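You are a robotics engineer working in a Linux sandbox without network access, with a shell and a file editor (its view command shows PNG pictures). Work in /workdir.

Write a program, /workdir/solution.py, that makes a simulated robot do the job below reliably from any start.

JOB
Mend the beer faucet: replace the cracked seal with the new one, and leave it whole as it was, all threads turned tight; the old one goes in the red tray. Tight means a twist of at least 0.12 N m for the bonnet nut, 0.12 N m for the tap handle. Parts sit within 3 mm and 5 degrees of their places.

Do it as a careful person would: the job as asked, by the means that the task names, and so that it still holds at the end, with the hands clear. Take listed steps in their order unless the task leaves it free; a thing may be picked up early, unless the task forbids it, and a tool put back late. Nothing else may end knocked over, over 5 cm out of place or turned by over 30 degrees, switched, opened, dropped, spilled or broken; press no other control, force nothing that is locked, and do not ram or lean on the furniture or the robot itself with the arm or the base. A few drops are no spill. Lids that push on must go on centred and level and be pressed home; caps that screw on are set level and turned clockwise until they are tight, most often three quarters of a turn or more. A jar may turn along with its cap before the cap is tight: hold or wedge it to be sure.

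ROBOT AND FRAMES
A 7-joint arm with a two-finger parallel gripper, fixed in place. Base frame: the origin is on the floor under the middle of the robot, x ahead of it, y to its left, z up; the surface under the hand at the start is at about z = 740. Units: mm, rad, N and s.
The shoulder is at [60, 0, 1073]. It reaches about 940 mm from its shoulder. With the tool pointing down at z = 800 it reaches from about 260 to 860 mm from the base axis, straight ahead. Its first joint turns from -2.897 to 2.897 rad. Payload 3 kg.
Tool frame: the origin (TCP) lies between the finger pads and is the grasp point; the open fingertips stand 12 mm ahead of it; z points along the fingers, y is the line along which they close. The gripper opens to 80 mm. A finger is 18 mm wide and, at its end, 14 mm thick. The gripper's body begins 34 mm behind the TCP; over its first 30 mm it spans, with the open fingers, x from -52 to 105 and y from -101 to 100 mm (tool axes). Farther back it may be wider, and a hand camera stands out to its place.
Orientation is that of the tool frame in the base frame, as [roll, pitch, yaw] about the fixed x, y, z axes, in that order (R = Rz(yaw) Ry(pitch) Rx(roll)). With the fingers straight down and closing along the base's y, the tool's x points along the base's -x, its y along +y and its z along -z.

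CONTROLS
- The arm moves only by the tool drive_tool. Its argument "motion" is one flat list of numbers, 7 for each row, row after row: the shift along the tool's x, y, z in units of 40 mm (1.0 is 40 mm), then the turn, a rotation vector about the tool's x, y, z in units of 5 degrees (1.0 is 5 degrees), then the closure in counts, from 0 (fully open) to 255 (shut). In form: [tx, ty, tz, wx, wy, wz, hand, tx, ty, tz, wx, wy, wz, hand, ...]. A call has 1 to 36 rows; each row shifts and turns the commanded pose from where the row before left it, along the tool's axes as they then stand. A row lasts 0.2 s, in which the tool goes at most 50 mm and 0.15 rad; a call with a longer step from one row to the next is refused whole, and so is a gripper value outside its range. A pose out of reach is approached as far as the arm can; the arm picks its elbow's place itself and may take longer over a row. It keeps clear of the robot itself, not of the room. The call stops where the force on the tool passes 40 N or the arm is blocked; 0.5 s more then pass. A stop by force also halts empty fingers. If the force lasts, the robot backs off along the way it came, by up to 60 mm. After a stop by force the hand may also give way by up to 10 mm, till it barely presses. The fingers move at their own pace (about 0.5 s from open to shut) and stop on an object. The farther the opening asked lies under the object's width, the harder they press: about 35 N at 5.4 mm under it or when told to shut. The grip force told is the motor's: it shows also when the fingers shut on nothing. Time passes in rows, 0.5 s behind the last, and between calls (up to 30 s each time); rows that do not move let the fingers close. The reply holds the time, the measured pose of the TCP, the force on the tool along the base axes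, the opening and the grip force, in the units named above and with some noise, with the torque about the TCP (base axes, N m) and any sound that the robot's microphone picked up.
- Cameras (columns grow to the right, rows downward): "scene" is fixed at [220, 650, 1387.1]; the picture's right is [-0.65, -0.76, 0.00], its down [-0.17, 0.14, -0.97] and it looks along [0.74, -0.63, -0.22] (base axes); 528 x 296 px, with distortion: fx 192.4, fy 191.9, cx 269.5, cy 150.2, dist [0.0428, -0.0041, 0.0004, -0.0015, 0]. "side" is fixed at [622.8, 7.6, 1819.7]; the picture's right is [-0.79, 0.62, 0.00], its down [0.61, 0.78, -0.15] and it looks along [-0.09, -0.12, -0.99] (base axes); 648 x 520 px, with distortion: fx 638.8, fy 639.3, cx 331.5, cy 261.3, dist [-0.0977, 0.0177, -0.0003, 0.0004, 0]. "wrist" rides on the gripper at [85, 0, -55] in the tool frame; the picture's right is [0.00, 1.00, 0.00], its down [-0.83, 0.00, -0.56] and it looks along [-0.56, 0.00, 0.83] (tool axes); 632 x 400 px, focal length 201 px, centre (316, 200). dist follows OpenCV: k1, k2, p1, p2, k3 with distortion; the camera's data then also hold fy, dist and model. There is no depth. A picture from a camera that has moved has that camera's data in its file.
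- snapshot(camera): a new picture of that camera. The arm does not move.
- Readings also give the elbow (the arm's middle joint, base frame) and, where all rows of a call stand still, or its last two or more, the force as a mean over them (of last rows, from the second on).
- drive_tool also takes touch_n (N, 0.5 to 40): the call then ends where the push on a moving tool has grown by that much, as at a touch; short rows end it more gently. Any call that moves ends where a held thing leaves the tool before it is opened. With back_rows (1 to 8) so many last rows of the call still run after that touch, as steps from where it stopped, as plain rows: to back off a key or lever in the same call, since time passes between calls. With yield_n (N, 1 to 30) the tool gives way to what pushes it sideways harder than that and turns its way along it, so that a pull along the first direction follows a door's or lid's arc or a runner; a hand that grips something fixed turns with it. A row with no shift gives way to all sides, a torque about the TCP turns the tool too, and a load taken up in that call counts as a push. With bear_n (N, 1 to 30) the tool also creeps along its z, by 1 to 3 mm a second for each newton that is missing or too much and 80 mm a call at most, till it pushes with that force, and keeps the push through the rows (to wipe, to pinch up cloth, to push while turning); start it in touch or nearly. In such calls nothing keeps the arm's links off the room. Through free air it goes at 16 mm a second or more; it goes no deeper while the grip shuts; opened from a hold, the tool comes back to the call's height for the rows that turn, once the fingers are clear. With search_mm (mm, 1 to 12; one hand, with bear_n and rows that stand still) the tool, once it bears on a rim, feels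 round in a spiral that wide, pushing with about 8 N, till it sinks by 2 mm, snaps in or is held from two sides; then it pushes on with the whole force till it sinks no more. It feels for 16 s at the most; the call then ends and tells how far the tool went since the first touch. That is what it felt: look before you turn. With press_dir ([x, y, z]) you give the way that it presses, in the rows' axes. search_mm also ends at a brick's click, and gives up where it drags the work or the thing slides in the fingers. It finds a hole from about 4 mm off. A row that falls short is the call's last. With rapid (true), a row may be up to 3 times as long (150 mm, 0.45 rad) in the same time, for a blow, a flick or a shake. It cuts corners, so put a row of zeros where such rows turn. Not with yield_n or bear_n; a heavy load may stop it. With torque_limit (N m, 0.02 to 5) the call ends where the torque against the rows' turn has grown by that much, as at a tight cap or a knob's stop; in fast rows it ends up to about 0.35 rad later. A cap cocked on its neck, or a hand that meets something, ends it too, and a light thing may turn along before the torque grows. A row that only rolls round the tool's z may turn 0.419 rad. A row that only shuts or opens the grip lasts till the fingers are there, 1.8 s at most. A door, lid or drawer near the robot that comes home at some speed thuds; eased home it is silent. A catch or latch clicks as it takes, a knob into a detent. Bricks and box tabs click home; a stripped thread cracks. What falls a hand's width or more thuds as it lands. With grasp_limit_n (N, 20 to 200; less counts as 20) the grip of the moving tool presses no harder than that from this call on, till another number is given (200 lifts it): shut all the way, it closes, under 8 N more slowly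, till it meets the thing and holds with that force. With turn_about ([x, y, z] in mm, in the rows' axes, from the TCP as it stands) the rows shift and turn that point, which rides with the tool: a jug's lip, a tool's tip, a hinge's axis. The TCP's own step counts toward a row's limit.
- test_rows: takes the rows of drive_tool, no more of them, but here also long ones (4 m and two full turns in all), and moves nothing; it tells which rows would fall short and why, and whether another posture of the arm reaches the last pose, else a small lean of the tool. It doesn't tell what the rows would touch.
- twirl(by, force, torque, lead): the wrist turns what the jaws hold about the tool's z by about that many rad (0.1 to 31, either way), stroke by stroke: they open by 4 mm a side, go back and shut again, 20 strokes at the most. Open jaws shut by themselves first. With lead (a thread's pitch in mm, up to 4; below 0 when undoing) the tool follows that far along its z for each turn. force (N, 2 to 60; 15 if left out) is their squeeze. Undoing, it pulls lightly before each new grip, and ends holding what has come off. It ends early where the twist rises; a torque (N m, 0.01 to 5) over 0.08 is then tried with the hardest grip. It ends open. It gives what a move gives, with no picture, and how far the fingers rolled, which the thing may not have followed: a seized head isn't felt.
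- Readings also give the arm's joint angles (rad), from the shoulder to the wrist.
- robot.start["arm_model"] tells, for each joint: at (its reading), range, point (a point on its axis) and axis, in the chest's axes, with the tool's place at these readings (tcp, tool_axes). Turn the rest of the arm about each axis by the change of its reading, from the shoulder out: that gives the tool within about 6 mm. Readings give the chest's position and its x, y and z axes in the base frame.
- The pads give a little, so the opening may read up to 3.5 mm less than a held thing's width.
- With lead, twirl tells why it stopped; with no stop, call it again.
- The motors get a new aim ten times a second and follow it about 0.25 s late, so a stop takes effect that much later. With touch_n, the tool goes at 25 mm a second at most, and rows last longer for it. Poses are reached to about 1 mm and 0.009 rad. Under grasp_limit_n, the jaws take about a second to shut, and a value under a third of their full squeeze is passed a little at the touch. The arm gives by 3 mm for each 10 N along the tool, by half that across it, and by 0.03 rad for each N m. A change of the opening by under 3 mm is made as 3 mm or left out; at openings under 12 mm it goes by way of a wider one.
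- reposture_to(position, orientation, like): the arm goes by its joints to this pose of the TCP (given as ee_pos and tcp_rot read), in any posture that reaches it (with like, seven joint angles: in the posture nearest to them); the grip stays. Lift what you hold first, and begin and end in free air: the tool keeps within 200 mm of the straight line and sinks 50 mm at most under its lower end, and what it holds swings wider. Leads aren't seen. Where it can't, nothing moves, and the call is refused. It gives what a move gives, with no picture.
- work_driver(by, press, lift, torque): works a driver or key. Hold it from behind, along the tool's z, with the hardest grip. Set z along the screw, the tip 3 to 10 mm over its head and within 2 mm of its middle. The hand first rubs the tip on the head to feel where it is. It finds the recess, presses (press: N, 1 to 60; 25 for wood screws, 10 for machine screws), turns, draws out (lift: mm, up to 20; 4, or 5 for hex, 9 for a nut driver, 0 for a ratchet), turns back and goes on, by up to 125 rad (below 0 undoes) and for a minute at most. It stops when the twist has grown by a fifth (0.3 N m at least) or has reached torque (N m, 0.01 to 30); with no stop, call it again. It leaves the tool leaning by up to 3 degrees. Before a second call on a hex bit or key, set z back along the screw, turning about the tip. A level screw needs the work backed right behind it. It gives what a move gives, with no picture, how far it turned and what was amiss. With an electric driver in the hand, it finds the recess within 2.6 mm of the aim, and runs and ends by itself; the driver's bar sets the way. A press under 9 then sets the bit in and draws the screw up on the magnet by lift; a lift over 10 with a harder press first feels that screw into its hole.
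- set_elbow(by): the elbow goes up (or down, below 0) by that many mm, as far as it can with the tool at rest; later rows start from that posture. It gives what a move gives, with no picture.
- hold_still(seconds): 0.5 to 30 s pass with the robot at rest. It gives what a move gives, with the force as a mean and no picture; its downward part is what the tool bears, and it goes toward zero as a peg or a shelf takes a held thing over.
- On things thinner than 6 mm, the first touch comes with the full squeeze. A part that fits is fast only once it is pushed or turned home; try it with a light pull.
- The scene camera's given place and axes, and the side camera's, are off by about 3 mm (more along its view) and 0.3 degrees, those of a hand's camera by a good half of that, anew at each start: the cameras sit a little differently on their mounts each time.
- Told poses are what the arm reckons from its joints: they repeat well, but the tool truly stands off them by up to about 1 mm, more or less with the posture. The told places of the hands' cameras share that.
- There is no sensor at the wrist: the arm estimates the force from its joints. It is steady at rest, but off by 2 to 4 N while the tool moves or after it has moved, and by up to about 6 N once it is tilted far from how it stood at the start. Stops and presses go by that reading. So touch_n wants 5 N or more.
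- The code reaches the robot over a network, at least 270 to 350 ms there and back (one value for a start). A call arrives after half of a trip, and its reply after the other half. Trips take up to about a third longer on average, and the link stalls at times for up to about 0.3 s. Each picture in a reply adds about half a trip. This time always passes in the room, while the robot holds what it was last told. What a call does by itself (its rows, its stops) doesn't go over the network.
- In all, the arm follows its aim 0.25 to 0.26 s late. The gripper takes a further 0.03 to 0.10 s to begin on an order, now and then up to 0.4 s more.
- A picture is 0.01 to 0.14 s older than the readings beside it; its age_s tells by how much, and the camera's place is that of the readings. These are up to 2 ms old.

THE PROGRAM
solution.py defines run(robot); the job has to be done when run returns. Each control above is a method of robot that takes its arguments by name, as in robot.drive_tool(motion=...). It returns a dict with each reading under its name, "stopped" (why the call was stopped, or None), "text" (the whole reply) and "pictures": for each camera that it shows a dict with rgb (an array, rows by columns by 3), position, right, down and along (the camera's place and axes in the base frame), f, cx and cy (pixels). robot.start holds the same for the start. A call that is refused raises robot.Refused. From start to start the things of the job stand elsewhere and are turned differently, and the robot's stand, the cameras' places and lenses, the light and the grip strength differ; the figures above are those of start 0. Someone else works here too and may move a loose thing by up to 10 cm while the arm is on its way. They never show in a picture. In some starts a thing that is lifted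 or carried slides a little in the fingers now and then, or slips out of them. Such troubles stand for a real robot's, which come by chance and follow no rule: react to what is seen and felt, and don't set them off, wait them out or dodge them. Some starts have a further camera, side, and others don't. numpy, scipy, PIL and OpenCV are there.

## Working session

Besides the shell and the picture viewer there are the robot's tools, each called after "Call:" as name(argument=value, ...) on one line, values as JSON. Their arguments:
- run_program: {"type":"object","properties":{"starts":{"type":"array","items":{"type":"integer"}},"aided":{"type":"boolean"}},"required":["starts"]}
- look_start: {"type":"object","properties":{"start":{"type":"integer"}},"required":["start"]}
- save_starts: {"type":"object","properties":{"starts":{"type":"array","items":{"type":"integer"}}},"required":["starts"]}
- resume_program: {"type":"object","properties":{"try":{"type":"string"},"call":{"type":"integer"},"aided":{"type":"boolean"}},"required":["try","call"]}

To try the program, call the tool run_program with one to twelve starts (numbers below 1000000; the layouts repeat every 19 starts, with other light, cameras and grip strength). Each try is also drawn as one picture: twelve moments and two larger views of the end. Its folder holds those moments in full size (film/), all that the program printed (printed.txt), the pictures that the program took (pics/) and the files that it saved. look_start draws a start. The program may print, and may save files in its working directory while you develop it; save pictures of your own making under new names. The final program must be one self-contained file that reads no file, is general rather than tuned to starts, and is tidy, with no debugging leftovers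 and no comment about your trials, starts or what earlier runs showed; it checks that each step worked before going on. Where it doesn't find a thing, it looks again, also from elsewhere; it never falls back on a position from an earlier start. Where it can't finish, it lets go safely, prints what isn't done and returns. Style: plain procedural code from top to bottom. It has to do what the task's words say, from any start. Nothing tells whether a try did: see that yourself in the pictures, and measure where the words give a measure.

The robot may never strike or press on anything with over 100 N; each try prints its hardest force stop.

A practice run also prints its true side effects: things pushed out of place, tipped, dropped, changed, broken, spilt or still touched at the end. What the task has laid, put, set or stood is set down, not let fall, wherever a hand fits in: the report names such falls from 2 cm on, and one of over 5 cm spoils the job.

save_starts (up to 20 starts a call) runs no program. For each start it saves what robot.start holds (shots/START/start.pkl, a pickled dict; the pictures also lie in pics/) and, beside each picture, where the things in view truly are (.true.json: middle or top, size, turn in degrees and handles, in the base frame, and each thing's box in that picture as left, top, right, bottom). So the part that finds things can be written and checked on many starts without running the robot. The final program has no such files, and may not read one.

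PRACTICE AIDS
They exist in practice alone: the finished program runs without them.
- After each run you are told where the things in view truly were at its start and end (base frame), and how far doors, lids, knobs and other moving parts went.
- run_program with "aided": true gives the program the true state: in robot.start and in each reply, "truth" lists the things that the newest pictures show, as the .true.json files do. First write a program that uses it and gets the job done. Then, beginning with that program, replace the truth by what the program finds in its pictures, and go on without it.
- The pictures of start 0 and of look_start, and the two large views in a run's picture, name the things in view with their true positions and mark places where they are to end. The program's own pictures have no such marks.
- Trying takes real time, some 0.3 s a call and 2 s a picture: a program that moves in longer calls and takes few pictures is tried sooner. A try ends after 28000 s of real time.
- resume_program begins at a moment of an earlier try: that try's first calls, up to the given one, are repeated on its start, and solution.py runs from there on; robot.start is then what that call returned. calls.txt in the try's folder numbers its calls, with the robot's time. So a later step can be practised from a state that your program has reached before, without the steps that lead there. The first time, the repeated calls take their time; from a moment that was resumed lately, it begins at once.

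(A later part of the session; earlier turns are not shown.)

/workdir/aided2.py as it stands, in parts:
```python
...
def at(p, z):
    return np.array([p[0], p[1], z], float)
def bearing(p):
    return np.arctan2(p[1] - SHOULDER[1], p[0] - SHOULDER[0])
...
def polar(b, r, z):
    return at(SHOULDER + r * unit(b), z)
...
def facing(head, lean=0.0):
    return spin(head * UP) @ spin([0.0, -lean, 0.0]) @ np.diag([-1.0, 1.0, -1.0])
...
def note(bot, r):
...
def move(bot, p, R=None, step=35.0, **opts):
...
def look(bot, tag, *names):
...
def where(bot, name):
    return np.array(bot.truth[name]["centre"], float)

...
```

Call:
run_program(starts=[3,200,201,202,203,204,205,206,207,208,209,210], aided=true)

```text
start 3: the program crashed; ended at 0 s after 1 calls; force stops 0; side effects: none; picture: runs/016_start3/film.png
truly, at the start (base frame, mm): new seal middle [48.0, 604.0, 744.0], turned -143.0 degrees; bonnet nut middle [173.0, 612.0, 857.0], turned -45.0 degrees; tap handle middle [173.0, 612.0, 923.0], turned -45.0 degrees; faucet scrap top [304.0, 424.0, 744.0], turned -45.0 degrees
truly, at the end (base frame, mm): new seal middle [48.0, 604.0, 744.0], turned -143.0 degrees; bonnet nut middle [173.0, 612.0, 857.0], turned -45.0 degrees; tap handle middle [173.0, 612.0, 923.0], turned -45.0 degrees; faucet scrap top [304.0, 424.0, 744.0], turned -45.0 degrees
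Traceback (most recent call last):
  File "solution.py", line 257, in run
    note(bot, robot.reposture_to(position=polar(b, 480, 1190).tolist(), orientation=Rot.from_matrix(facing(b, -0.2)).as_euler("xyz").tolist(), like=[b, -0.3, 0, 2.0, 0, 1.5, 0]))
              ~~~~~~~~~~~~~~~~~~^^^^^^^^^^^^^^^^^^^^^^^^^^^^^^^^^^^^^^^^^^^^^^^^^^^^^^^^^^^^^^^^^^^^^^^^^^^^^^^^^^^^^^^^^^^^^^^^^^^^^^^^^^^^^^^^^^^^^^^^^^^^^^^^^^^^^^^^^^^^^^^^^
Refused: it found no way there; nothing moved

start 200: the program ran to its end; ended at 610 s after 348 calls; force stops 0; side effects: none; picture: runs/016_start200/film.png
truly, at the start (base frame, mm): new seal middle [-9.0, 809.0, 750.0], turned -24.0 degrees; bonnet nut middle [173.0, 682.0, 857.0], turned -45.0 degrees; tap handle middle [173.0, 682.0, 923.0], turned -45.0 degrees; faucet scrap top [304.0, 495.0, 744.0], turned -45.0 degrees
truly, at the end (base frame, mm): new seal middle [171.0, 684.0, 859.0], turned -25.0 degrees; bonnet nut middle [172.0, 684.0, 857.0], turned -126.0 degrees; tap handle middle [172.0, 684.0, 923.0], turned -169.0 degrees; cracked seal middle [304.0, 497.0, 748.0], turned -45.0 degrees; faucet scrap top [304.0, 495.0, 744.0], turned -45.0 degrees; beer faucet middle [189.0, 666.0, 819.0], turned -45.0 degrees; faucet leaflet middle [281.0, 839.0, 873.0], turned -44.0 degrees; bar mat middle [-30.0, 797.0, 743.0], turned -61.0 degrees; red tray middle [304.0, 495.0, 752.0], turned -45.0 degrees; table football ball middle [459.0, 560.0, 761.0], turned -119.0 degrees; odds dish middle [459.0, 560.0, 749.0], turned -29.0 degrees
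off tap handle 19.3 3.6 0.8
stem touch 910.0 [0.7, -0.2, 3.2]
off bonnet nut 36.7 3.3 1.8
SLID 18 turned bonnet nut [ 0.3 -1.2  9.4] 0 -> [0.4 1.2 9.4] 0
touch [ 0.3 -0.2  1.1] [0.6, 0.2, 3.5]
insert new seal off [ 0. -1.] sank 9.0 of 43 [-0.1, 1.9, 1.8] [1. 0.]
STOP 325.6 stopped in row 10: it sank and bears again, or is held from two sides; the commanded pose is now the measured one
search stopped in row 10: it sank and bears again, or is held from two sides; the commanded pose is now the measured one [] 42.5
insert2 new seal sank 42.5 of 43 [-0.3, 2.0, 2.8] [0. 1.]
insert bonnet nut off [ 2. -2.] sank 42.8 of 43 [1.1, 5.2, 1.1] [ 1. -1.]
proof bonnet nut 35.1 True [-0.03, -0.02, -0.03, -0.01, 0.05, 0.03, -0.05, 0.03, 0.08, 0.01, 0.05, 0.11, -0.02] [(0.03, 0.0), (0.16, 0.002), (0.34, 0.007)]
proof bonnet nut 35.5 True [-0.03, -0.02, -0.03, -0.01, 0.05, 0.03, -0.05, 0.03, 0.08, 0.01, 0.05, 0.11, -0.02, 0.04] [(0.26, 0.009), (0.2, 0.002), (0.34, 0.009)]
screwed bonnet nut [172. 684. 857.]
insert tap handle off [0. 0.] sank 10.3 of 11 [-2.6, 2.1, 1.7] [0. 0.]
proof tap handle 17.9 True [-0.02, -0.13, 0.04, -0.1, -0.04, -0.14] [(0.49, 0.017), (0.27, 0.0), (0.61, 0.017)]
screwed tap handle [172. 684. 923.]
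end [172. 684. 923.] [172. 684. 857.] None

start 201: the program ran to its end; ended at 582 s after 347 calls; force stops 0; side effects: none; picture: runs/016_start201/film.png
truly, at the start (base frame, mm): new seal middle [409.0, 295.0, 744.0], turned -54.0 degrees; bonnet nut middle [505.0, 310.0, 857.0], turned -90.0 degrees; tap handle middle [505.0, 310.0, 923.0], turned -90.0 degrees; faucet scrap top [465.0, 85.0, 744.0], turned -90.0 degrees; beer faucet middle [505.0, 285.0, 819.0], turned -90.0 degrees
truly, at the end (base frame, mm): new seal middle [508.0, 312.0, 859.0], turned -55.0 degrees; bonnet nut middle [507.0, 313.0, 857.0], turned -157.0 degrees; tap handle middle [507.0, 313.0, 923.0], turned -160.0 degrees; cracked seal middle [466.0, 84.0, 748.0], turned -90.0 degrees; faucet scrap top [465.0, 85.0, 744.0], turned -90.0 degrees; beer faucet middle [507.0, 288.0, 819.0], turned -90.0 degrees; faucet leaflet middle [702.0, 328.0, 873.0], turned -90.0 degrees; bar mat middle [475.0, 510.0, 743.0], turned -90.0 degrees; red tray middle [465.0, 85.0, 752.0], turned -90.0 degrees; table football ball middle [544.0, -24.0, 761.0], turned 175.0 degrees
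off tap handle 21.2 3.9 0.9
stem touch 910.0 [-0.8, 0.2, 2.7]
off bonnet nut 37.3 3.1 3.5
touch [ 0.   0.4 -0.7] [0.3, 0.6, 1.9]
insert new seal off [-2.  0.] sank 42.6 of 43 [0.2, -2.0, 1.6] [-1.  0.]
insert bonnet nut off [-2.  3.] sank 17.4 of 43 [1.8, 1.0, 1.9] [-2.  2.]
STOP 334.7 stopped in row 10: it sank and bears again, or is held from two sides; the commanded pose is now the measured one
search stopped in row 10: it sank and bears again, or is held from two sides; the commanded pose is now the measured one [] 43.3
insert2 bonnet nut sank 43.3 of 43 [0.3, 0.6, 3.0] [0. 0.]
proof bonnet nut 8.2 False [0.02, -0.05, 0.17] [(0.01, 0.0), (0.01, 0.0), (0.0, 0.0)]
proof bonnet nut 33.6 True [0.02, -0.05, 0.17, -0.05, 0.0, 0.05, 0.02, 0.02, 0.13, -0.04, 0.03, 0.1, 0.01] [(0.23, 0.009), (0.18, 0.006), (0.48, 0.009)]
screwed bonnet nut [507. 311. 857.]
insert tap handle off [-2. -3.] sank -0.5 of 11 [0.7, -0.3, 1.9] [-2. -3.]
STOP 507.8 stopped in row 10: it sank and bears again, or is held from two sides; the commanded pose is now the measured one
search stopped in row 10: it sank and bears again, or is held from two sides; the commanded pose is now the measured one [] 10.3
insert2 tap handle sank 10.3 of 11 [1.3, -0.8, 0.6] [-1.  1.]
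proof tap handle 18.7 True [-0.08, -0.06, -0.07, -0.07, 0.0, 0.13] [(0.15, 0.008), (0.7, 0.017), (0.37, 0.019)]
screwed tap handle [507. 313. 923.]
end [507. 313. 923.] [507. 313. 857.] None

start 202: the program crashed; ended at 505 s after 300 calls; force stops 0; side effects: none; picture: runs/016_start202/film.png
truly, at the start (base frame, mm): new seal middle [375.0, 218.0, 744.0], turned -152.0 degrees; bonnet nut middle [505.0, 310.0, 857.0], turned -90.0 degrees; tap handle middle [505.0, 310.0, 923.0], turned -90.0 degrees; faucet scrap top [465.0, 85.0, 744.0], turned -90.0 degrees; beer faucet middle [505.0, 285.0, 819.0], turned -90.0 degrees; red tray middle [465.0, 85.0, 752.0], turned -90.0 degrees
truly, at the end (base frame, mm): new seal middle [504.0, 311.0, 859.0], turned -151.0 degrees; bonnet nut middle [504.0, 311.0, 857.0], turned 165.0 degrees; tap handle middle [448.0, 630.0, 751.0], turned -177.0 degrees; faucet scrap top [465.0, 85.0, 744.0], turned -90.0 degrees; bar mat middle [476.0, 493.0, 743.0], turned -88.0 degrees; beer faucet middle [505.0, 286.0, 819.0], turned -90.0 degrees
off tap handle 21.2 2.7 3.0
stem touch 911.2 [-0.7, -0.9, 1.0]
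off bonnet nut 36.0 3.5 1.7
touch [ 0.3 -0.1 -0.1] [-1.6, 0.7, 0.9]
insert new seal off [-1. -3.] sank 1.6 of 43 [-1.5, 2.8, 1.2] [-1. -2.]
STOP 311.7 stopped in row 10: it sank and bears again, or is held from two sides; the commanded pose is now the measured one
search stopped in row 10: it sank and bears again, or is held from two sides; the commanded pose is now the measured one [] 43.3
insert2 new seal sank 43.2 of 43 [-1.5, 0.5, 1.7] [-1.  0.]
insert bonnet nut off [ 0. -1.] sank 42.0 of 43 [-0.5, 0.2, 1.5] [0. 0.]
proof bonnet nut 35.3 True [0.06, 0.0, -0.03, -0.01, -0.04, -0.16, -0.16, 0.03, 0.02, -0.06, 0.12, 0.03, 0.04] [(0.31, 0.009), (0.1, -0.001), (0.4, 0.017)]
screwed bonnet nut [504. 311. 857.]
MOVED 57 gripped bar mat [475.0, 510.0, 743.0] -> [476.0, 493.0, 743.0] tilt 0
LOST tap handle gripped
{'name': 'tap handle', 'centre': [448.0, 630.0, 751.0], 'size': [26.0, 26.0, 82.0], 'yaw': -177.0, 'tilt': 87, 'foot_top_z': [731.0, 771.0]}
Traceback (most recent call last):
  File "solution.py", line 319, in run
    pick(bot, "tap handle", front, 25, 26, 200)
    ~~~~^^^^^^^^^^^^^^^^^^^^^^^^^^^^^^^^^^^^^^^
  File "solution.py", line 217, in pick
    jaws(bot, 0, grasp_limit_n=limit); held(bot, name, "gripped")
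                                       ~~~~^^^^^^^^^^^^^^^^^^^^^^
  File "solution.py", line 183, in held
    raise RuntimeError("lost " + name)
RuntimeError: lost tap handle

start 203: the program crashed; ended at 490 s after 296 calls; force stops 0; side effects: none; picture: runs/016_start203/film.png
truly, at the start (base frame, mm): new seal middle [472.0, 338.0, 744.0], turned 0.0 degrees; bonnet nut middle [605.0, 260.0, 857.0], turned -90.0 degrees; tap handle middle [605.0, 260.0, 923.0], turned -90.0 degrees; faucet scrap top [565.0, 35.0, 744.0], turned -90.0 degrees
truly, at the end (base frame, mm): new seal middle [606.0, 260.0, 859.0], turned 2.0 degrees; bonnet nut middle [605.0, 260.0, 857.0], turned -175.0 degrees; tap handle middle [558.0, 586.0, 751.0], turned 177.0 degrees; faucet scrap top [566.0, 35.0, 744.0], turned -90.0 degrees; bar mat middle [575.0, 460.0, 743.0], turned -90.0 degrees; beer faucet middle [605.0, 235.0, 819.0], turned -90.0 degrees; faucet leaflet middle [800.0, 340.0, 873.0], turned -90.0 degrees
off tap handle 20.3 3.4 2.9
stem touch 911.1 [-0.3, 0.1, -1.1]
off bonnet nut 36.4 3.6 0.1
SLID 18 turned bonnet nut [-0.7  0.9  8.7] 1 -> [ 0.3 -1.5  9.6] 0
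touch [0.9 0.2 0.1] [0.2, -1.1, -0.3]
SLID 39 on stem new seal [-0.8 -0.6 10.2] 0 -> [-0.5 -0.7  9.3] 5
insert new seal off [ 3. -1.] sank 0.4 of 43 [-1.1, -0.1, -1.8] [ 3. -1.]
STOP 298.7 stopped in row 10: it sank and bears again, or is held from two sides; the commanded pose is now the measured one
search stopped in row 10: it sank and bears again, or is held from two sides; the commanded pose is now the measured one [] 9.3
SLID 40 searched new seal [-0.5 -0.7  9.3] 5 -> [-0.4 -0.3  8.4] 14
insert2 new seal sank 9.4 of 43 [-1.9, 1.1, -1.7] [0. 1.]
insert3 new seal sank 8.9
insert bonnet nut off [ 0. -2.] sank 42.7 of 43 [1.4, 1.9, -2.4] [0. 0.]
proof bonnet nut 34.5 True [0.09, 0.09, 0.0, 0.12, 0.02, 0.02, -0.03, -0.04, -0.01, 0.02, -0.01, 0.12, -0.15] [(0.11, 0.0), (0.38, 0.009), (0.28, 0.007)]
screwed bonnet nut [605. 260. 857.]
LOST tap handle gripped
{'name': 'tap handle', 'centre': [558.0, 586.0, 751.0], 'size': [26.0, 26.0, 82.0], 'yaw': 177.0, 'tilt': 87, 'foot_top_z': [736.0, 767.0]}
Traceback (most recent call last):
  File "solution.py", line 319, in run
    pick(bot, "tap handle", front, 25, 26, 200)
    ~~~~^^^^^^^^^^^^^^^^^^^^^^^^^^^^^^^^^^^^^^^
  File "solution.py", line 217, in pick
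    jaws(bot, 0, grasp_limit_n=limit); held(bot, name, "gripped")
                                       ~~~~^^^^^^^^^^^^^^^^^^^^^^
  File "solution.py", line 183, in held
    raise RuntimeError("lost " + name)
RuntimeError: lost tap handle

start 204: the program ran to its end; ended at 567 s after 332 calls; force stops 0; side effects: none; picture: runs/016_start204/film.png
truly, at the start (base frame, mm): new seal middle [190.0, 659.0, 744.0], turned 115.0 degrees; bonnet nut middle [315.0, 682.0, 857.0], turned -45.0 degrees; tap handle middle [315.0, 682.0, 923.0], turned -45.0 degrees; faucet scrap top [445.0, 495.0, 744.0], turned -45.0 degrees
truly, at the end (base frame, mm): new seal middle [313.0, 683.0, 859.0], turned 106.0 degrees; bonnet nut middle [313.0, 683.0, 857.0], turned -107.0 degrees; tap handle middle [313.0, 683.0, 923.0], turned -159.0 degrees; cracked seal middle [443.0, 497.0, 748.0], turned -45.0 degrees; faucet scrap top [445.0, 495.0, 744.0], turned -45.0 degrees; beer faucet middle [331.0, 666.0, 819.0], turned -44.0 degrees; faucet leaflet middle [455.0, 836.0, 873.0], turned -47.0 degrees; bar mat middle [152.0, 803.0, 743.0], turned -45.0 degrees; red tray middle [445.0, 495.0, 752.0], turned -45.0 degrees; table football ball middle [585.0, 513.0, 761.0], turned -137.0 degrees; odds dish middle [585.0, 513.0, 749.0], turned -47.0 degrees
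off tap handle 19.2 3.0 3.5
stem touch 910.4 [0.8, 0.6, -0.4]
off bonnet nut 36.9 3.7 1.3
touch [-0.6 -0.3 -0.6] [-0.4, -0.5, 0.3]
SLID 39 on stem new seal [0.4 0.7 9.8] 0 -> [ 1.1 -0.2  8.7] 17
insert new seal off [1. 1.] sank 8.1 of 43 [0.7, -0.2, 0.8] [0. 0.]
STOP 307.0 stopped in row 10: it sank and bears again, or is held from two sides; the commanded pose is now the measured one
search stopped in row 10: it sank and bears again, or is held from two sides; the commanded pose is now the measured one [] 44.0
SLID 40 searched new seal [ 1.1 -0.2  8.7] 17 -> [1.1 0.2 8.8] 3
insert2 new seal sank 44.1 of 43 [0.6, -0.2, 0.4] [-1.  1.]
insert bonnet nut off [ 0. -2.] sank 42.1 of 43 [1.3, 3.5, -0.1] [ 0. -1.]
proof bonnet nut 34.8 False [-0.01, -0.06, 0.02, 0.01, 0.01, 0.02, -0.02, 0.01, 0.02, 0.01, 0.0, 0.29] [(0.44, 0.007), (0.19, 0.0), (0.46, 0.018)]
screwed bonnet nut [313. 683. 857.]
insert tap handle off [-3.  2.] sank 0.3 of 11 [-0.2, 0.0, -0.1] [-3.  2.]
STOP 494.0 stopped in row 10: it sank and bears again, or is held from two sides; the commanded pose is now the measured one
search stopped in row 10: it sank and bears again, or is held from two sides; the commanded pose is now the measured one [] 10.7
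insert2 tap handle sank 10.7 of 11 [-0.3, 0.6, 0.2] [0. 0.]
proof tap handle 17.9 True [-0.03, -0.05, 0.07, 0.05, -0.1, -0.09] [(0.45, 0.019), (0.43, 0.01), (0.69, 0.021)]
screwed tap handle [313. 683. 923.]
end [313. 683. 923.] [313. 683. 857.] None

start 205: the program ran to its end; ended at 598 s after 337 calls; force stops 0; side effects: none; picture: runs/016_start205/film.png
truly, at the start (base frame, mm): new seal middle [368.0, 252.0, 744.0], turned 159.0 degrees; bonnet nut middle [555.0, 360.0, 857.0], turned -90.0 degrees; tap handle middle [555.0, 360.0, 923.0], turned -90.0 degrees; faucet scrap top [515.0, 135.0, 744.0], turned -90.0 degrees; table football ball middle [629.0, 26.0, 761.0], turned 177.0 degrees
truly, at the end (base frame, mm): new seal middle [554.0, 361.0, 859.0], turned 158.0 degrees; bonnet nut middle [555.0, 361.0, 857.0], turned -172.0 degrees; tap handle middle [555.0, 361.0, 923.0], turned 137.0 degrees; cracked seal middle [515.0, 134.0, 748.0], turned -89.0 degrees; faucet scrap top [515.0, 135.0, 744.0], turned -90.0 degrees; beer faucet middle [555.0, 336.0, 819.0], turned -90.0 degrees; faucet leaflet middle [755.0, 388.0, 873.0], turned -88.0 degrees; bar mat middle [525.0, 560.0, 743.0], turned -90.0 degrees; red tray middle [515.0, 135.0, 752.0], turned -90.0 degrees
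off tap handle 19.0 3.0 3.9
stem touch 910.4 [1.1, 1.4, 2.2]
off bonnet nut 36.9 3.4 1.7
touch [ 0.1  0.  -0.5] [-1.8, 0.5, 2.8]
insert new seal off [-2.  1.] sank 42.8 of 43 [-0.2, 0.7, 0.8] [0. 1.]
insert bonnet nut off [ 1. -1.] sank 42.5 of 43 [-1.7, 4.8, 0.9] [0. 0.]
proof bonnet nut 36.1 True [-0.15, -0.18, -0.03, 0.02, -0.13, -0.02, 0.02, 0.01, 0.03, -0.01, -0.01, 0.0] [(0.25, 0.0), (-0.04, 0.0), (0.37, 0.008)]
screwed bonnet nut [555. 361. 857.]
insert tap handle off [-2.  2.] sank 1.2 of 11 [-0.8, 1.8, 0.4] [-1.  1.]
STOP 511.7 stopped in row 10: it sank and bears again, or is held from two sides; the commanded pose is now the measured one
search stopped in row 10: it sank and bears again, or is held from two sides; the commanded pose is now the measured one [] 10.9
insert2 tap handle sank 10.9 of 11 [0.8, 1.0, -2.1] [0. 0.]
proof tap handle 2.8 False [0.23] [(0.0, 0.0), (-0.01, 0.0), (0.02, 0.0)]
proof tap handle 16.9 True [0.23, 0.1, -0.02, -0.02, -0.02, 0.01] [(0.15, 0.002), (0.31, 0.001), (0.71, 0.018)]
screwed tap handle [555. 361. 923.]
end [555. 361. 923.] [555. 361. 857.] None

start 206: the program ran to its end; ended at 602 s after 360 calls; force stops 0; side effects: none; picture: runs/016_start206/film.png
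truly, at the start (base frame, mm): new seal middle [523.0, 660.0, 750.0], turned 102.0 degrees; bonnet nut middle [605.0, 410.0, 857.0], turned -90.0 degrees; tap handle middle [605.0, 410.0, 923.0], turned -90.0 degrees; faucet scrap top [565.0, 185.0, 744.0], turned -90.0 degrees; beer faucet middle [605.0, 385.0, 819.0], turned -90.0 degrees; red tray middle [565.0, 185.0, 752.0], turned -90.0 degrees
truly, at the end (base frame, mm): new seal middle [604.0, 412.0, 859.0], turned 105.0 degrees; bonnet nut middle [603.0, 412.0, 857.0], turned 179.0 degrees; tap handle middle [603.0, 412.0, 923.0], turned 148.0 degrees; cracked seal middle [565.0, 186.0, 748.0], turned -89.0 degrees; faucet scrap top [565.0, 185.0, 744.0], turned -90.0 degrees; beer faucet middle [604.0, 387.0, 819.0], turned -89.0 degrees; faucet leaflet middle [794.0, 451.0, 873.0], turned -90.0 degrees; red tray middle [565.0, 185.0, 752.0], turned -90.0 degrees; bar mat middle [504.0, 645.0, 743.0], turned -84.0 degrees; table football ball middle [723.0, 159.0, 761.0], turned -162.0 degrees; odds dish middle [723.0, 159.0, 749.0], turned -72.0 degrees
off tap handle 19.3 3.0 4.3
stem touch 910.1 [0.2, 0.9, 1.2]
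off bonnet nut 36.5 2.8 2.3
SLID 18 turned bonnet nut [ 0.3 -0.9  9.6] 0 -> [ 0.9 -0.7 12.7] 0
touch [-0.5 -0.3  1.2] [-0.2, 0.2, 2.0]
insert new seal off [ 1. -2.] sank 1.6 of 43 [0.7, 0.9, -0.8] [ 0. -1.]
STOP 311.3 stopped in row 10: it sank and bears again, or is held from two sides; the commanded pose is now the measured one
search stopped in row 10: it sank and bears again, or is held from two sides; the commanded pose is now the measured one [] 42.3
SLID 40 searched new seal [0.6 0.8 9.8] 5 -> [ 1.1  0.5 10. ] 1
insert2 new seal sank 42.4 of 43 [-0.1, 0.0, 1.4] [0. 0.]
insert bonnet nut off [0. 2.] sank 18.7 of 43 [0.1, 1.0, 0.5] [0. 1.]
STOP 346.8 stopped in row 10: it sank and bears again, or is held from two sides; the commanded pose is now the measured one
search stopped in row 10: it sank and bears again, or is held from two sides; the commanded pose is now the measured one [] 42.8
insert2 bonnet nut sank 42.8 of 43 [1.0, 0.3, -0.2] [0. 0.]
proof bonnet nut 25.4 True [0.06, -0.01, 0.02, -0.02, 0.0, 0.02, 0.06, -0.03, 0.03] [(-0.01, 0.0), (0.01, -0.002), (-0.02, -0.002)]
proof bonnet nut 34.8 True [0.06, -0.01, 0.02, -0.02, 0.0, 0.02, 0.06, -0.03, 0.03, 0.04, -0.01, 0.03, 0.06] [(0.18, 0.007), (0.0, 0.002), (0.2, 0.009)]
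proof bonnet nut 34.9 True [0.06, -0.01, 0.02, -0.02, 0.0, 0.02, 0.06, -0.03, 0.03, 0.04, -0.01, 0.03, 0.06, 0.03] [(0.14, 0.0), (0.38, 0.018), (0.21, 0.008)]
screwed bonnet nut [604. 411. 857.]
insert tap handle off [-1. -2.] sank 10.5 of 11 [4.0, 6.1, -0.7] [-1.  1.]
proof tap handle 17.6 True [0.03, -0.06, -0.02, 0.01, -0.07, -0.09] [(0.51, 0.018), (0.21, 0.005), (0.57, 0.021)]
screwed tap handle [603. 412. 923.]
end [603. 412. 923.] [603. 412. 857.] None

start 207: the program ran to its end; ended at 569 s after 335 calls; force stops 0; side effects: none; picture: runs/016_start207/film.png
truly, at the start (base frame, mm): new seal middle [38.0, 649.0, 750.0], turned 151.0 degrees; bonnet nut middle [279.0, 647.0, 857.0], turned -45.0 degrees; tap handle middle [279.0, 647.0, 923.0], turned -45.0 degrees; faucet scrap top [410.0, 460.0, 744.0], turned -45.0 degrees
truly, at the end (base frame, mm): new seal middle [279.0, 648.0, 859.0], turned 152.0 degrees; bonnet nut middle [279.0, 648.0, 857.0], turned -125.0 degrees; tap handle middle [279.0, 648.0, 923.0], turned -155.0 degrees; cracked seal middle [411.0, 461.0, 748.0], turned -45.0 degrees; faucet scrap top [410.0, 460.0, 744.0], turned -45.0 degrees; beer faucet middle [297.0, 630.0, 819.0], turned -45.0 degrees; faucet leaflet middle [404.0, 802.0, 873.0], turned -44.0 degrees; red tray middle [410.0, 460.0, 752.0], turned -45.0 degrees; bar mat middle [45.0, 747.0, 743.0], turned -42.0 degrees; table football ball middle [564.0, 539.0, 761.0], turned -154.0 degrees; odds dish middle [564.0, 539.0, 749.0], turned -64.0 degrees
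off tap handle 19.3 3.0 4.7
stem touch 910.4 [0.5, -0.1, 1.0]
off bonnet nut 36.5 2.9 1.1
touch [ 0.  -0.5 -0.4] [1.0, 0.5, 1.0]
insert new seal off [-2.  2.] sank -0.1 of 43 [-0.2, -1.3, 0.0] [-2.  2.]
STOP 311.9 stopped in row 10: it sank and bears again, or is held from two sides; the commanded pose is now the measured one
search stopped in row 10: it sank and bears again, or is held from two sides; the commanded pose is now the measured one [] 43.0
insert2 new seal sank 43.0 of 43 [0.1, -0.7, 4.1] [0. 0.]
insert bonnet nut off [0. 1.] sank 42.9 of 43 [-0.1, -0.4, 0.5] [0. 0.]
proof bonnet nut 34.4 True [0.0, -0.05, 0.0, 0.01, -0.03, 0.04, 0.01, 0.05, 0.0, -0.04, 0.06, -0.05] [(0.2, 0.009), (0.01, 0.0), (0.32, 0.007)]
screwed bonnet nut [279. 648. 857.]
insert tap handle off [-1. -1.] sank 10.6 of 11 [-1.0, 0.2, 2.0] [0. 0.]
proof tap handle 17.8 True [0.13, -0.06, 0.0, 0.06, 0.06, -0.1] [(0.44, 0.016), (0.18, 0.009), (0.49, 0.018)]
screwed tap handle [279. 648. 923.]
end [279. 648. 923.] [279. 648. 857.] None

start 208: the program ran to its end; ended at 649 s after 378 calls; force stops 0; side effects: none; picture: runs/016_start208/film.png
truly, at the start (base frame, mm): new seal middle [408.0, 621.0, 750.0], turned -99.0 degrees; bonnet nut middle [505.0, 360.0, 857.0], turned -90.0 degrees; tap handle middle [505.0, 360.0, 923.0], turned -90.0 degrees; faucet scrap top [465.0, 135.0, 744.0], turned -90.0 degrees
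truly, at the end (base frame, mm): new seal middle [506.0, 361.0, 859.0], turned -92.0 degrees; bonnet nut middle [506.0, 361.0, 857.0], turned -163.0 degrees; tap handle middle [506.0, 361.0, 923.0], turned -180.0 degrees; cracked seal middle [465.0, 135.0, 748.0], turned -90.0 degrees; faucet scrap top [465.0, 135.0, 744.0], turned -90.0 degrees; beer faucet middle [506.0, 336.0, 819.0], turned -90.0 degrees; faucet leaflet middle [692.0, 373.0, 873.0], turned -90.0 degrees; bar mat middle [463.0, 578.0, 743.0], turned -80.0 degrees; red tray middle [465.0, 135.0, 752.0], turned -90.0 degrees; table football ball middle [570.0, 70.0, 761.0], turned 176.0 degrees; odds dish middle [570.0, 70.0, 749.0], turned -94.0 degrees
off tap handle 20.7 3.2 2.9
stem touch 910.2 [-0.8, -0.1, 0.2]
off bonnet nut 37.0 3.6 1.5
touch [ 0.3  0.9 -1. ] [1.1, -1.3, 0.3]
SLID 39 on stem new seal [-0.9  0.   8.6] 3 -> [-1.6 -0.2  7.5] 9
insert new seal off [ 2. -1.] sank 2.7 of 43 [-0.6, -1.0, 0.1] [ 2. -1.]
STOP 325.2 stopped in row 10: it sank and bears again, or is held from two sides; the commanded pose is now the measured one
search stopped in row 10: it sank and bears again, or is held from two sides; the commanded pose is now the measured one [] 42.9
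SLID 40 searched new seal [-1.6 -0.2  7.5] 9 -> [-1.2  0.5  7.3] 5
insert2 new seal sank 42.9 of 43 [0.3, -0.5, 0.0] [ 1. -1.]
MOVED 44 hover bonnet nut [346.0, 430.0, 750.0] -> [290.0, 400.0, 750.0] tilt 0
insert bonnet nut off [ 2. -2.] sank 19.2 of 43 [-0.2, 2.1, -0.4] [ 1. -1.]
STOP 369.1 stopped in row 10: it sank and bears again, or is held from two sides; the commanded pose is now the measured one
search stopped in row 10: it sank and bears again, or is held from two sides; the commanded pose is now the measured one [] 43.2
insert2 bonnet nut sank 43.2 of 43 [0.7, -1.2, 1.4] [0. 0.]
proof bonnet nut 35.5 False [0.02, 0.08, 0.0, -0.03, 0.11, -0.09, 0.06, 0.02, -0.02, 0.04, -0.01, 0.18] [(0.12, 0.0), (0.45, 0.008), (0.16, 0.0)]
proof bonnet nut 35.8 True [0.02, 0.08, 0.0, -0.03, 0.11, -0.09, 0.06, 0.02, -0.02, 0.04, -0.01, 0.18, 0.04] [(0.11, 0.007), (0.09, 0.007), (0.23, 0.007)]
proof bonnet nut 35.9 True [0.02, 0.08, 0.0, -0.03, 0.11, -0.09, 0.06, 0.02, -0.02, 0.04, -0.01, 0.18, 0.04, 0.01] [(0.12, 0.0), (0.14, 0.009), (0.3, -0.002)]
proof bonnet nut 36.0 True [0.02, 0.08, 0.0, -0.03, 0.11, -0.09, 0.06, 0.02, -0.02, 0.04, -0.01, 0.18, 0.04, 0.01, 0.02] [(0.12, -0.001), (0.25, 0.007), (0.26, 0.007)]
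screwed bonnet nut [506. 361. 857.]
insert tap handle off [-2.  2.] sank 3.0 of 11 [1.9, -0.6, -0.1] [-1.  1.]
STOP 575.3 stopped in row 10: it sank and bears again, or is held from two sides; the commanded pose is now the measured one
search stopped in row 10: it sank and bears again, or is held from two sides; the commanded pose is now the measured one [] 11.3
insert2 tap handle sank 11.3 of 11 [1.1, -1.7, -0.5] [0. 0.]
proof tap handle 18.0 True [-0.06, -0.03, -0.04, 0.05, -0.01, -0.01] [(0.04, 0.004), (0.2, 0.008), (0.47, 0.009)]
screwed tap handle [506. 361. 923.]
end [506. 361. 923.] [506. 361. 857.] None

start 209: the program ran to its end; ended at 579 s after 336 calls; force stops 0; side effects: none; picture: runs/016_start209/film.png
truly, at the start (base frame, mm): new seal middle [702.0, 25.0, 750.0], turned 121.0 degrees; bonnet nut middle [647.0, -138.0, 857.0], turned -135.0 degrees; tap handle middle [647.0, -138.0, 923.0], turned -135.0 degrees; faucet scrap top [460.0, -269.0, 744.0], turned -135.0 degrees
truly, at the end (base frame, mm): new seal middle [648.0, -138.0, 859.0], turned 138.0 degrees; bonnet nut middle [648.0, -138.0, 857.0], turned 164.0 degrees; tap handle middle [648.0, -138.0, 923.0], turned 133.0 degrees; cracked seal middle [460.0, -269.0, 748.0], turned -135.0 degrees; faucet scrap top [460.0, -269.0, 744.0], turned -135.0 degrees; beer faucet middle [630.0, -156.0, 819.0], turned -135.0 degrees; faucet leaflet middle [810.0, -251.0, 873.0], turned -134.0 degrees; red tray middle [460.0, -269.0, 752.0], turned -135.0 degrees; bar mat middle [774.0, 69.0, 743.0], turned -140.0 degrees; table football ball middle [536.0, -371.0, 761.0], turned 125.0 degrees; odds dish middle [536.0, -371.0, 749.0], turned -145.0 degrees
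off tap handle 20.3 4.0 1.4
stem touch 910.2 [-0.1, -1.4, 1.1]
off bonnet nut 36.8 2.4 4.5
touch [ 0.  -0.3 -0.7] [-0.2, -2.2, 2.4]
insert new seal off [0. 2.] sank 43.5 of 43 [-0.3, -1.6, 3.5] [0. 1.]
insert bonnet nut off [-3. -2.] sank 16.9 of 43 [0.5, -1.3, 3.0] [-3. -2.]
STOP 346.7 stopped in row 10: it sank and bears again, or is held from two sides; the commanded pose is now the measured one
search stopped in row 10: it sank and bears again, or is held from two sides; the commanded pose is now the measured one [] 42.8
insert2 bonnet nut sank 42.8 of 43 [-0.2, -0.1, 2.6] [ 0. -1.]
proof bonnet nut 34.9 True [0.0, -0.01, -0.01, 0.0, -0.02, -0.04, -0.02, 0.02, -0.02, 0.03, -0.01, 0.12, 0.03] [(0.14, 0.007), (0.19, 0.0), (0.45, 0.016)]
screwed bonnet nut [ 648. -138.  857.]
insert tap handle off [1. 1.] sank 10.1 of 11 [-1.7, -1.4, 3.2] [0. 0.]
proof tap handle 17.7 True [0.0, -0.05, 0.08, -0.05, 0.0, 0.09] [(0.14, 0.001), (0.33, 0.008), (0.64, 0.019)]
screwed tap handle [ 648. -138.  923.]
end [ 648. -138.  923.] [ 648. -138.  857.] None

start 210: the program crashed; ended at 519 s after 301 calls; force stops 0; side effects: none; picture: runs/016_start210/film.png
truly, at the start (base frame, mm): new seal middle [129.0, 460.0, 744.0], turned 71.0 degrees; bonnet nut middle [209.0, 576.0, 857.0], turned -45.0 degrees; tap handle middle [209.0, 576.0, 923.0], turned -45.0 degrees; faucet scrap top [339.0, 389.0, 744.0], turned -45.0 degrees
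truly, at the end (base frame, mm): new seal middle [207.0, 576.0, 859.0], turned 72.0 degrees; bonnet nut middle [207.0, 577.0, 857.0], turned -131.0 degrees; tap handle middle [-73.0, 758.0, 751.0], turned -135.0 degrees; faucet scrap top [339.0, 389.0, 744.0], turned -45.0 degrees; bar mat middle [46.0, 697.0, 743.0], turned -45.0 degrees; beer faucet middle [225.0, 559.0, 819.0], turned -45.0 degrees
off tap handle 20.4 3.3 2.4
stem touch 910.3 [1.0, 0.0, 1.1]
off bonnet nut 36.5 3.0 2.3
touch [-0.6  0.2 -0.6] [-0.3, 1.9, -0.9]
insert new seal off [-1.  0.] sank 43.0 of 43 [-0.1, 0.6, -0.1] [-1.  0.]
insert bonnet nut off [ 2. -1.] sank 42.7 of 43 [-0.9, 3.5, 0.9] [1. 0.]
proof bonnet nut 34.8 True [-0.02, -0.05, -0.11, 0.0, 0.03, 0.01, -0.12, 0.02, 0.02, -0.07, -0.02, -0.02, 0.11] [(0.02, 0.009), (-0.07, 0.0), (0.34, 0.009)]
proof bonnet nut 34.8 True [-0.02, -0.05, -0.11, 0.0, 0.03, 0.01, -0.12, 0.02, 0.02, -0.07, -0.02, -0.02, 0.11, 0.0] [(0.3, 0.007), (0.16, 0.0), (0.25, 0.007)]
screwed bonnet nut [207. 577. 857.]
LOST tap handle gripped
{'name': 'tap handle', 'centre': [-73.0, 758.0, 751.0], 'size': [26.0, 26.0, 82.0], 'yaw': -135.0, 'tilt': 87, 'foot_top_z': [736.0, 767.0]}
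Traceback (most recent call last):
  File "solution.py", line 319, in run
    pick(bot, "tap handle", front, 25, 26, 200)
    ~~~~^^^^^^^^^^^^^^^^^^^^^^^^^^^^^^^^^^^^^^^
  File "solution.py", line 217, in pick
    jaws(bot, 0, grasp_limit_n=limit); held(bot, name, "gripped")
                                       ~~~~^^^^^^^^^^^^^^^^^^^^^^
  File "solution.py", line 183, in held
    raise RuntimeError("lost " + name)
RuntimeError: lost tap handle
```

```bash
cd /workdir; for s in 202 203 210; do grep -n -B3 -A3 "LOOK .* set tap handle" runs/016_start$s/trace.txt | cut -c1-150; grep "LOOK .* \(high\|hover\) tap handle" runs/016_start$s/trace.txt; done; cat runs/016_start*/trace.txt | grep -o "{'.*" | sed 's/[-0-9.]\+/N/g' | sort | uniq -c | sort -rn | head; grep -h -A3 "^t:" runs/016_start201/trace.txt | head -5;  grep -h -i "felt\|first touch" runs/016_start201/trace.txt | cut -c1-700 | head -3
```

```text
52-    t94.8 p[453.9, 600.5, 811.9] r[-3.14, -0.005, 3.134] F[-1.5, -0.4, 0.7] Tz0.14 w25.8 g38.1 q7 1.117 stopped in row 12: the force on the tool ch
53-    t96.0 p[454.0, 600.5, 811.8] r[-3.14, -0.005, 3.134] F[-1.1, -0.2, -0.2] Tz0.17 w45.8 g0.0 q7 1.117  
54-    t97.4 p[453.4, 600.1, 856.5] r[-3.141, -0.005, 3.134] F[-1.1, 0.6, -1.8] Tz0.07 w45.8 g0.0 q7 1.108  
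55:  LOOK 13 set tap handle [453.0, 638.0, 752.0] tilt 87 in hand [  0.2  38.  104.5]
56-    t99.4 p[453.7, 600.0, 944.6] r[-3.14, -0.007, 3.135] F[-1.0, 1.6, 0.7] Tz0.24 w45.8 g0.1 q7 1.091  
57-    t105.3 p[506.5, 310.7, 930.3] r[-3.138, -0.007, 0.373] F[1.1, 0.5, 1.3] Tz0.02 w45.8 g0.1 q7 -2.686  
58-    t108.8 p[505.1, 310.3, 930.3] r[-3.142, -0.003, -1.191] F[-0.3, -1.4, 0.4] Tz0.13 w45.8 g0.0 q7 -1.201  
  LOOK 54 high tap handle [453.0, 638.0, 752.0] tilt 87 in hand [-11.5  16.9 188.3]
  LOOK 55 hover tap handle [453.0, 638.0, 752.0] tilt 87 in hand [ 0.5 -3.3 69.6]
51-    t91.6 p[555.2, 549.8, 812.1] r[-3.138, -0.002, -3.141] F[0.2, -1.2, 0.2] Tz0.0 w25.3 g37.8 q7 0.894 stopped in row 13: the force on the tool ch
52-    t92.8 p[555.2, 549.9, 812.0] r[-3.138, -0.002, -3.141] F[0.2, -1.0, -0.4] Tz0.01 w46.3 g0.0 q7 0.894  
53-    t94.2 p[554.6, 549.8, 856.2] r[-3.138, -0.002, -3.141] F[0.3, -1.4, -2.5] Tz-0.21 w46.3 g0.0 q7 0.89  
54:  LOOK 13 set tap handle [555.0, 587.0, 752.0] tilt 87 in hand [ -0.6  37.6 104.1]
55-    t96.0 p[554.4, 549.4, 945.2] r[-3.138, -0.002, -3.14] F[1.2, -0.9, -2.2] Tz-0.25 w46.3 g0.1 q7 0.883  
56-    t101.7 p[604.8, 260.2, 930.2] r[-3.138, -0.002, 0.206] F[1.9, -0.1, -3.1] Tz-0.03 w46.3 g0.0 q7 -2.674  
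57-    t105.1 p[604.7, 260.0, 930.0] r[-3.142, 0.004, -1.354] F[-0.7, 0.5, -2.0] Tz-0.07 w46.3 g0.1 q7 -1.211  
  LOOK 55 high tap handle [555.0, 587.0, 752.0] tilt 87 in hand [-12.4  -0.2 188.9]
  LOOK 56 hover tap handle [555.0, 587.0, 752.0] tilt 87 in hand [ 1.8  1.6 70.4]
50-    t96.0 p[-45.9, 731.5, 812.0] r[3.14, -0.002, -2.358] F[-1.3, -0.4, 0.2] Tz0.01 w25.1 g38.2 q7 0.979 stopped in row 11: the force on the tool ch
51-    t97.2 p[-45.9, 731.5, 812.0] r[3.14, -0.002, -2.358] F[-1.2, -0.1, 0.0] Tz0.01 w46.1 g0.1 q7 0.979  
52-    t98.7 p[-45.5, 731.6, 856.3] r[3.14, -0.002, -2.358] F[0.1, 2.0, -1.3] Tz-0.05 w46.1 g0.1 q7 0.979  
53:  LOOK 13 set tap handle [-73.0, 758.0, 752.0] tilt 87 in hand [  0.6  37.9 104.4]
54-    t100.7 p[-45.9, 731.6, 945.2] r[3.14, -0.002, -2.358] F[-0.4, 1.5, -1.1] Tz-0.01 w46.1 g0.0 q7 0.976  
55-    t106.3 p[209.3, 575.9, 932.1] r[3.137, -0.002, 1.08] F[0.9, 0.1, -0.4] Tz-0.06 w46.1 g0.0 q7 -2.669  
56-    t109.8 p[208.4, 576.1, 930.3] r[3.138, -0.002, -0.476] F[0.0, 2.4, -0.7] Tz-0.13 w46.1 g0.0 q7 -1.208  
  LOOK 52 high tap handle [-73.0, 758.0, 752.0] tilt 87 in hand [-11.9   0.4 188.6]
  LOOK 53 hover tap handle [-73.0, 758.0, 752.0] tilt 87 in hand [ 0.7  0.7 70.1]
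     15 {'the tool went since the first touch': [N, N, N]}
      3 {'name': 'tap handle', 'centre': [N, N, N], 'size': [N, N, N], 'yaw': N, 'tilt': N, 'foot_top_z': [N, N]}
t: 334.7
ee_pos: [505.0, 310.2, 874.9]
tcp_rot: [3.141, 0.0, 3.14]
ft_force: [0.5, 0.6, 2.4]
--
    t334.7 p[505.0, 310.2, 874.9] r[3.141, 0.0, 3.14] F[0.5, 0.6, 2.4] Tz0.2 w27.0 g37.4 q7 0.822 stopped in row 10: it sank and bears again, or is held from two sides; the commanded pose is now the measured one {'the tool went since the first touch': [1.7, -2.5, -25.8]}
the tool went since the first touch: [1.7, -2.5, -25.8]
    t507.8 p[505.8, 311.5, 952.5] r[3.121, 0.016, -3.14] F[1.1, -0.7, 0.7] Tz0.2 w25.5 g36.6 q7 0.656 stopped in row 10: it sank and bears again, or is held from two sides; the commanded pose is now the measured one {'the tool went since the first touch': [1.0, 3.6, -10.6]}
```

```bash
cd /workdir; python3 - <<'E'
import pickle,glob
for d in sorted(glob.glob('shots/*'),key=lambda x:int(x.split('/')[1])):
    s=pickle.load(open(d+'/start.pkl','rb')); print(d, s['ee_pos'], s['joint angles'], s['elbow'])
print(s['arm_model'])
E
```

```text
shots/0 [488.5, 51.0, 1246.5] [0.049, -0.394, 0.056, 2.03, 0.021, 1.504, 0.099] [13.8, 2.0, 1396.0]
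shots/1 [355.7, 233.8, 1169.6] [0.627, -0.578, 0.035, 2.375, 0.019, 1.344, 0.651] [-25.8, -58.1, 1383.1]
shots/2 [-78.4, 471.3, 1158.8] [1.36, -0.246, 0.452, 2.086, 0.112, 1.279, 1.766] [23.9, 3.1, 1397.9]
shots/3 [-194.3, 361.4, 1153.8] [1.244, -0.55, 0.778, 2.227, 0.386, 1.344, 1.852] [-32.1, -89.9, 1373.0]
shots/4 [109.6, 378.3, 1234.1] [1.3, -0.555, 0.103, 2.19, 0.054, 1.503, 1.386] [26.0, -91.0, 1385.0]
shots/5 [255.1, 457.3, 1225.9] [1.138, -0.201, 0.026, 1.895, 0.005, 1.447, 1.164] [66.0, 17.0, 1399.1]
shots/6 [90.3, 431.2, 1155.8] [1.213, -0.415, 0.248, 2.269, 0.105, 1.278, 1.408] [22.1, -44.2, 1393.9]
shots/7 [148.3, 519.9, 1225.2] [1.349, -0.11, 0.051, 1.799, 0.005, 1.449, 1.4] [65.9, 47.0, 1396.0]
shots/8 [400.8, 90.2, 1159.1] [0.206, -0.66, 0.042, 2.461, 0.026, 1.339, 0.234] [-66.7, -23.2, 1372.9]
shots/9 [410.6, 279.8, 1167.7] [0.644, -0.351, 0.026, 2.192, 0.009, 1.3, 0.665] [34.0, -17.0, 1398.1]
shots/10 [66.2, 485.1, 1166.3] [1.023, -0.272, 0.478, 2.087, 0.129, 1.3, 1.452] [19.9, 6.9, 1397.1]
shots/11 [407.5, 92.1, 1205.8] [0.147, -0.634, 0.084, 2.321, 0.051, 1.452, 0.208] [-59.9, -11.2, 1375.9]
shots/12 [402.5, 252.7, 1220.5] [0.557, -0.422, 0.065, 2.122, 0.024, 1.438, 0.609] [10.9, -24.0, 1395.1]
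shots/13 [378.1, 389.7, 1225.2] [0.869, -0.183, 0.016, 1.88, 0.003, 1.443, 0.885] [73.9, 18.8, 1398.7]
shots/14 [390.1, 315.2, 1233.6] [0.721, -0.323, 0.035, 1.997, 0.01, 1.468, 0.754] [41.9, -11.9, 1398.8]
shots/15 [371.3, 319.0, 1179.7] [0.77, -0.363, 0.024, 2.173, 0.009, 1.332, 0.791] [34.0, -22.9, 1398.1]
shots/16 [424.1, 279.4, 1232.0] [0.616, -0.318, 0.031, 1.997, 0.01, 1.461, 0.646] [42.0, -8.9, 1399.0]
shots/17 [175.9, 403.5, 1139.2] [1.283, -0.433, 0.007, 2.337, 0.003, 1.239, 1.288] [43.1, -54.9, 1394.0]
shots/18 [355.7, 205.5, 1145.1] [0.569, -0.632, 0.031, 2.477, 0.021, 1.295, 0.586] [-42.8, -63.2, 1377.1]
shots/100 [329.1, 334.8, 1168.8] [0.86, -0.412, 0.03, 2.244, 0.012, 1.309, 0.883] [24.9, -37.0, 1396.0]
shots/101 [-84.4, 415.1, 1223.1] [1.461, -0.408, 0.36, 2.073, 0.141, 1.454, 1.775] [25.0, -51.0, 1394.1]
shots/102 [169.2, 487.7, 1219.9] [1.319, -0.192, 0.028, 1.902, 0.007, 1.433, 1.346] [63.0, 20.9, 1398.9]
shots/103 [443.0, 176.1, 1188.2] [0.386, -0.438, 0.038, 2.217, 0.016, 1.361, 0.417] [4.0, -19.0, 1394.0]
shots/104 [334.9, 327.2, 1228.6] [0.831, -0.414, 0.033, 2.093, 0.014, 1.461, 0.859] [22.8, -36.0, 1396.0]
shots/105 [-64.7, 434.5, 1204.7] [1.326, -0.384, 0.436, 2.087, 0.161, 1.407, 1.707] [14.1, -39.1, 1393.9]
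shots/106 [370.9, 282.3, 1163.1] [0.716, -0.44, 0.019, 2.283, 0.009, 1.299, 0.731] [14.2, -38.0, 1394.1]
shots/107 [274.5, 255.5, 1184.9] [1.051, -0.728, -0.131, 2.433, -0.089, 1.433, 0.963] [-5.0, -135.0, 1363.1]
shots/108 [396.5, 114.7, 1163.3] [0.271, -0.651, 0.045, 2.442, 0.028, 1.349, 0.302] [-62.0, -30.0, 1373.9]
shots/109 [297.0, 402.0, 1171.5] [1.014, -0.297, 0.021, 2.133, 0.007, 1.307, 1.031] [51.0, -11.1, 1399.0]
shots/110 [437.0, 130.7, 1187.0] [0.272, -0.51, 0.051, 2.279, 0.024, 1.372, 0.311] [-20.0, -18.1, 1389.0]
shots/111 [328.1, 295.6, 1237.9] [0.742, -0.497, 0.07, 2.14, 0.033, 1.497, 0.801] [-1.8, -49.1, 1390.1]
shots/112 [-150.5, 382.2, 1250.0] [0.764, -0.761, 0.871, 1.969, 0.562, 1.698, 1.555] [-112.9, -79.0, 1338.7]
shots/113 [371.6, 48.1, 1140.4] [0.229, -0.787, -0.058, 2.587, -0.042, 1.342, 0.197] [-100.9, -41.8, 1354.1]
shots/114 [552.4, -0.0, 1190.3] [-0.003, -0.22, 0.003, 2.007, 0.0, 1.354, -0.002] [72.2, 0.1, 1399.1]
shots/115 [127.8, 534.8, 1228.0] [1.382, -0.072, 0.059, 1.749, 0.005, 1.461, 1.44] [66.1, 60.0, 1393.9]
shots/116 [121.8, 451.9, 1177.7] [1.299, -0.332, 0.119, 2.147, 0.04, 1.325, 1.4] [44.0, -21.9, 1397.9]
shots/117 [477.2, 254.3, 1170.7] [0.527, -0.23, 0.017, 2.066, 0.003, 1.304, 0.543] [67.1, 6.0, 1398.8]
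shots/118 [-24.9, 447.5, 1146.6] [1.26, -0.363, 0.44, 2.22, 0.159, 1.257, 1.623] [14.0, -29.0, 1395.0]
{'at': [1.25943, -0.36233, 0.43982, 2.21971, 0.15917, 1.25646, 1.62368], 'range': [[-2.86234, 2.86234], [-1.72788, 1.72788], [-2.86234, 2.86234], [0.10472, 3.03687], [-2.86234, 2.86234], [-0.57596, 3.12414], [-3.64774, 2.07694]], 'point': [[60.0, 0.0, 0.0], [60.0, 0.0, 0.0], [25.7, -106.6, 295.5], [13.6, -29.4, 321.9], [-20.3, 359.7, 280.5], [-20.3, 359.7, 280.5], [-25.0, 447.5, 173.4]], 'axis': [[0.0, 0.0, 1.0], [-0.9519, 0.3064, 0.0], [-0.1086, -0.3373, 0.9351], [-0.9833, -0.1018, -0.1509], [-0.0508, 0.9495, -0.3096], [-0.9986, -0.0535, -0.0002], [0.0002, -0.0005, -1.0]], 'slides': [False, False, False, False, False, False, False], 'tcp': [-25.0, 447.5, 73.4], 'tool_axes': [[-1.0, -0.0005, -0.0002], [-0.0005, 1.0, -0.0005], [0.0002, -0.0005, -1.0]]}
```

```bash
cd /workdir; head -3 runs/014_start3/printed.txt | cut -c1-700; sed -n '1,/^def run/p' aided2.py | head -n -1 > base2.py; cat base2.py > solution.py; cat >> solution.py <<'E'
def run(robot):
    bot = SimpleNamespace(robot=robot, hand=0.0, n=0, truth={t["name"]: t for t in robot.start["truth"]}, holding=None, inhand=None)
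    note(bot, robot.start)
    def pj(t): print(t, bot.p, bot.last["joint angles"], bot.last["elbow"])
    pj("start")
    b = bearing(bot.p)
    move(bot, polar(b, 500, 1190), facing(b, -0.2)); pj("turned")
    look(bot, "first")
    axis = at(where(bot, "bonnet nut"), 0)
    b = bearing(axis)
    for s in (0.33, 0, -0.33):
        move(bot, polar(b + s, 590, 1130), facing(b + s, -0.3)); pj("survey"); look(bot, "survey")
    r = robot.set_elbow(by=100); note(bot, r); pj("elbow")
    move(bot, at(axis, 1030), facing(b)); pj("above"); look(bot, "above")
E
```

```text
    t0.0 p[-194.3, 361.4, 1153.8] r[-3.141, 0.0, -3.141] F[0.0, 0.0, 0.0] Tz0.0 w80.1 g0.0 q7 1.852  
    t3.1 p[-88.3, 387.9, 1144.1] r[3.14, -0.057, -2.835] F[1.8, 0.9, 1.0] Tz0.06 w80.1 g0.1 q7 0.71  {'out of reach, approached as far as the arm can': "row 4 (row 4: the arm would meet the robot's body; short by 22.0 mm and 0.07 rad)"}
Traceback (most recent call last):
```

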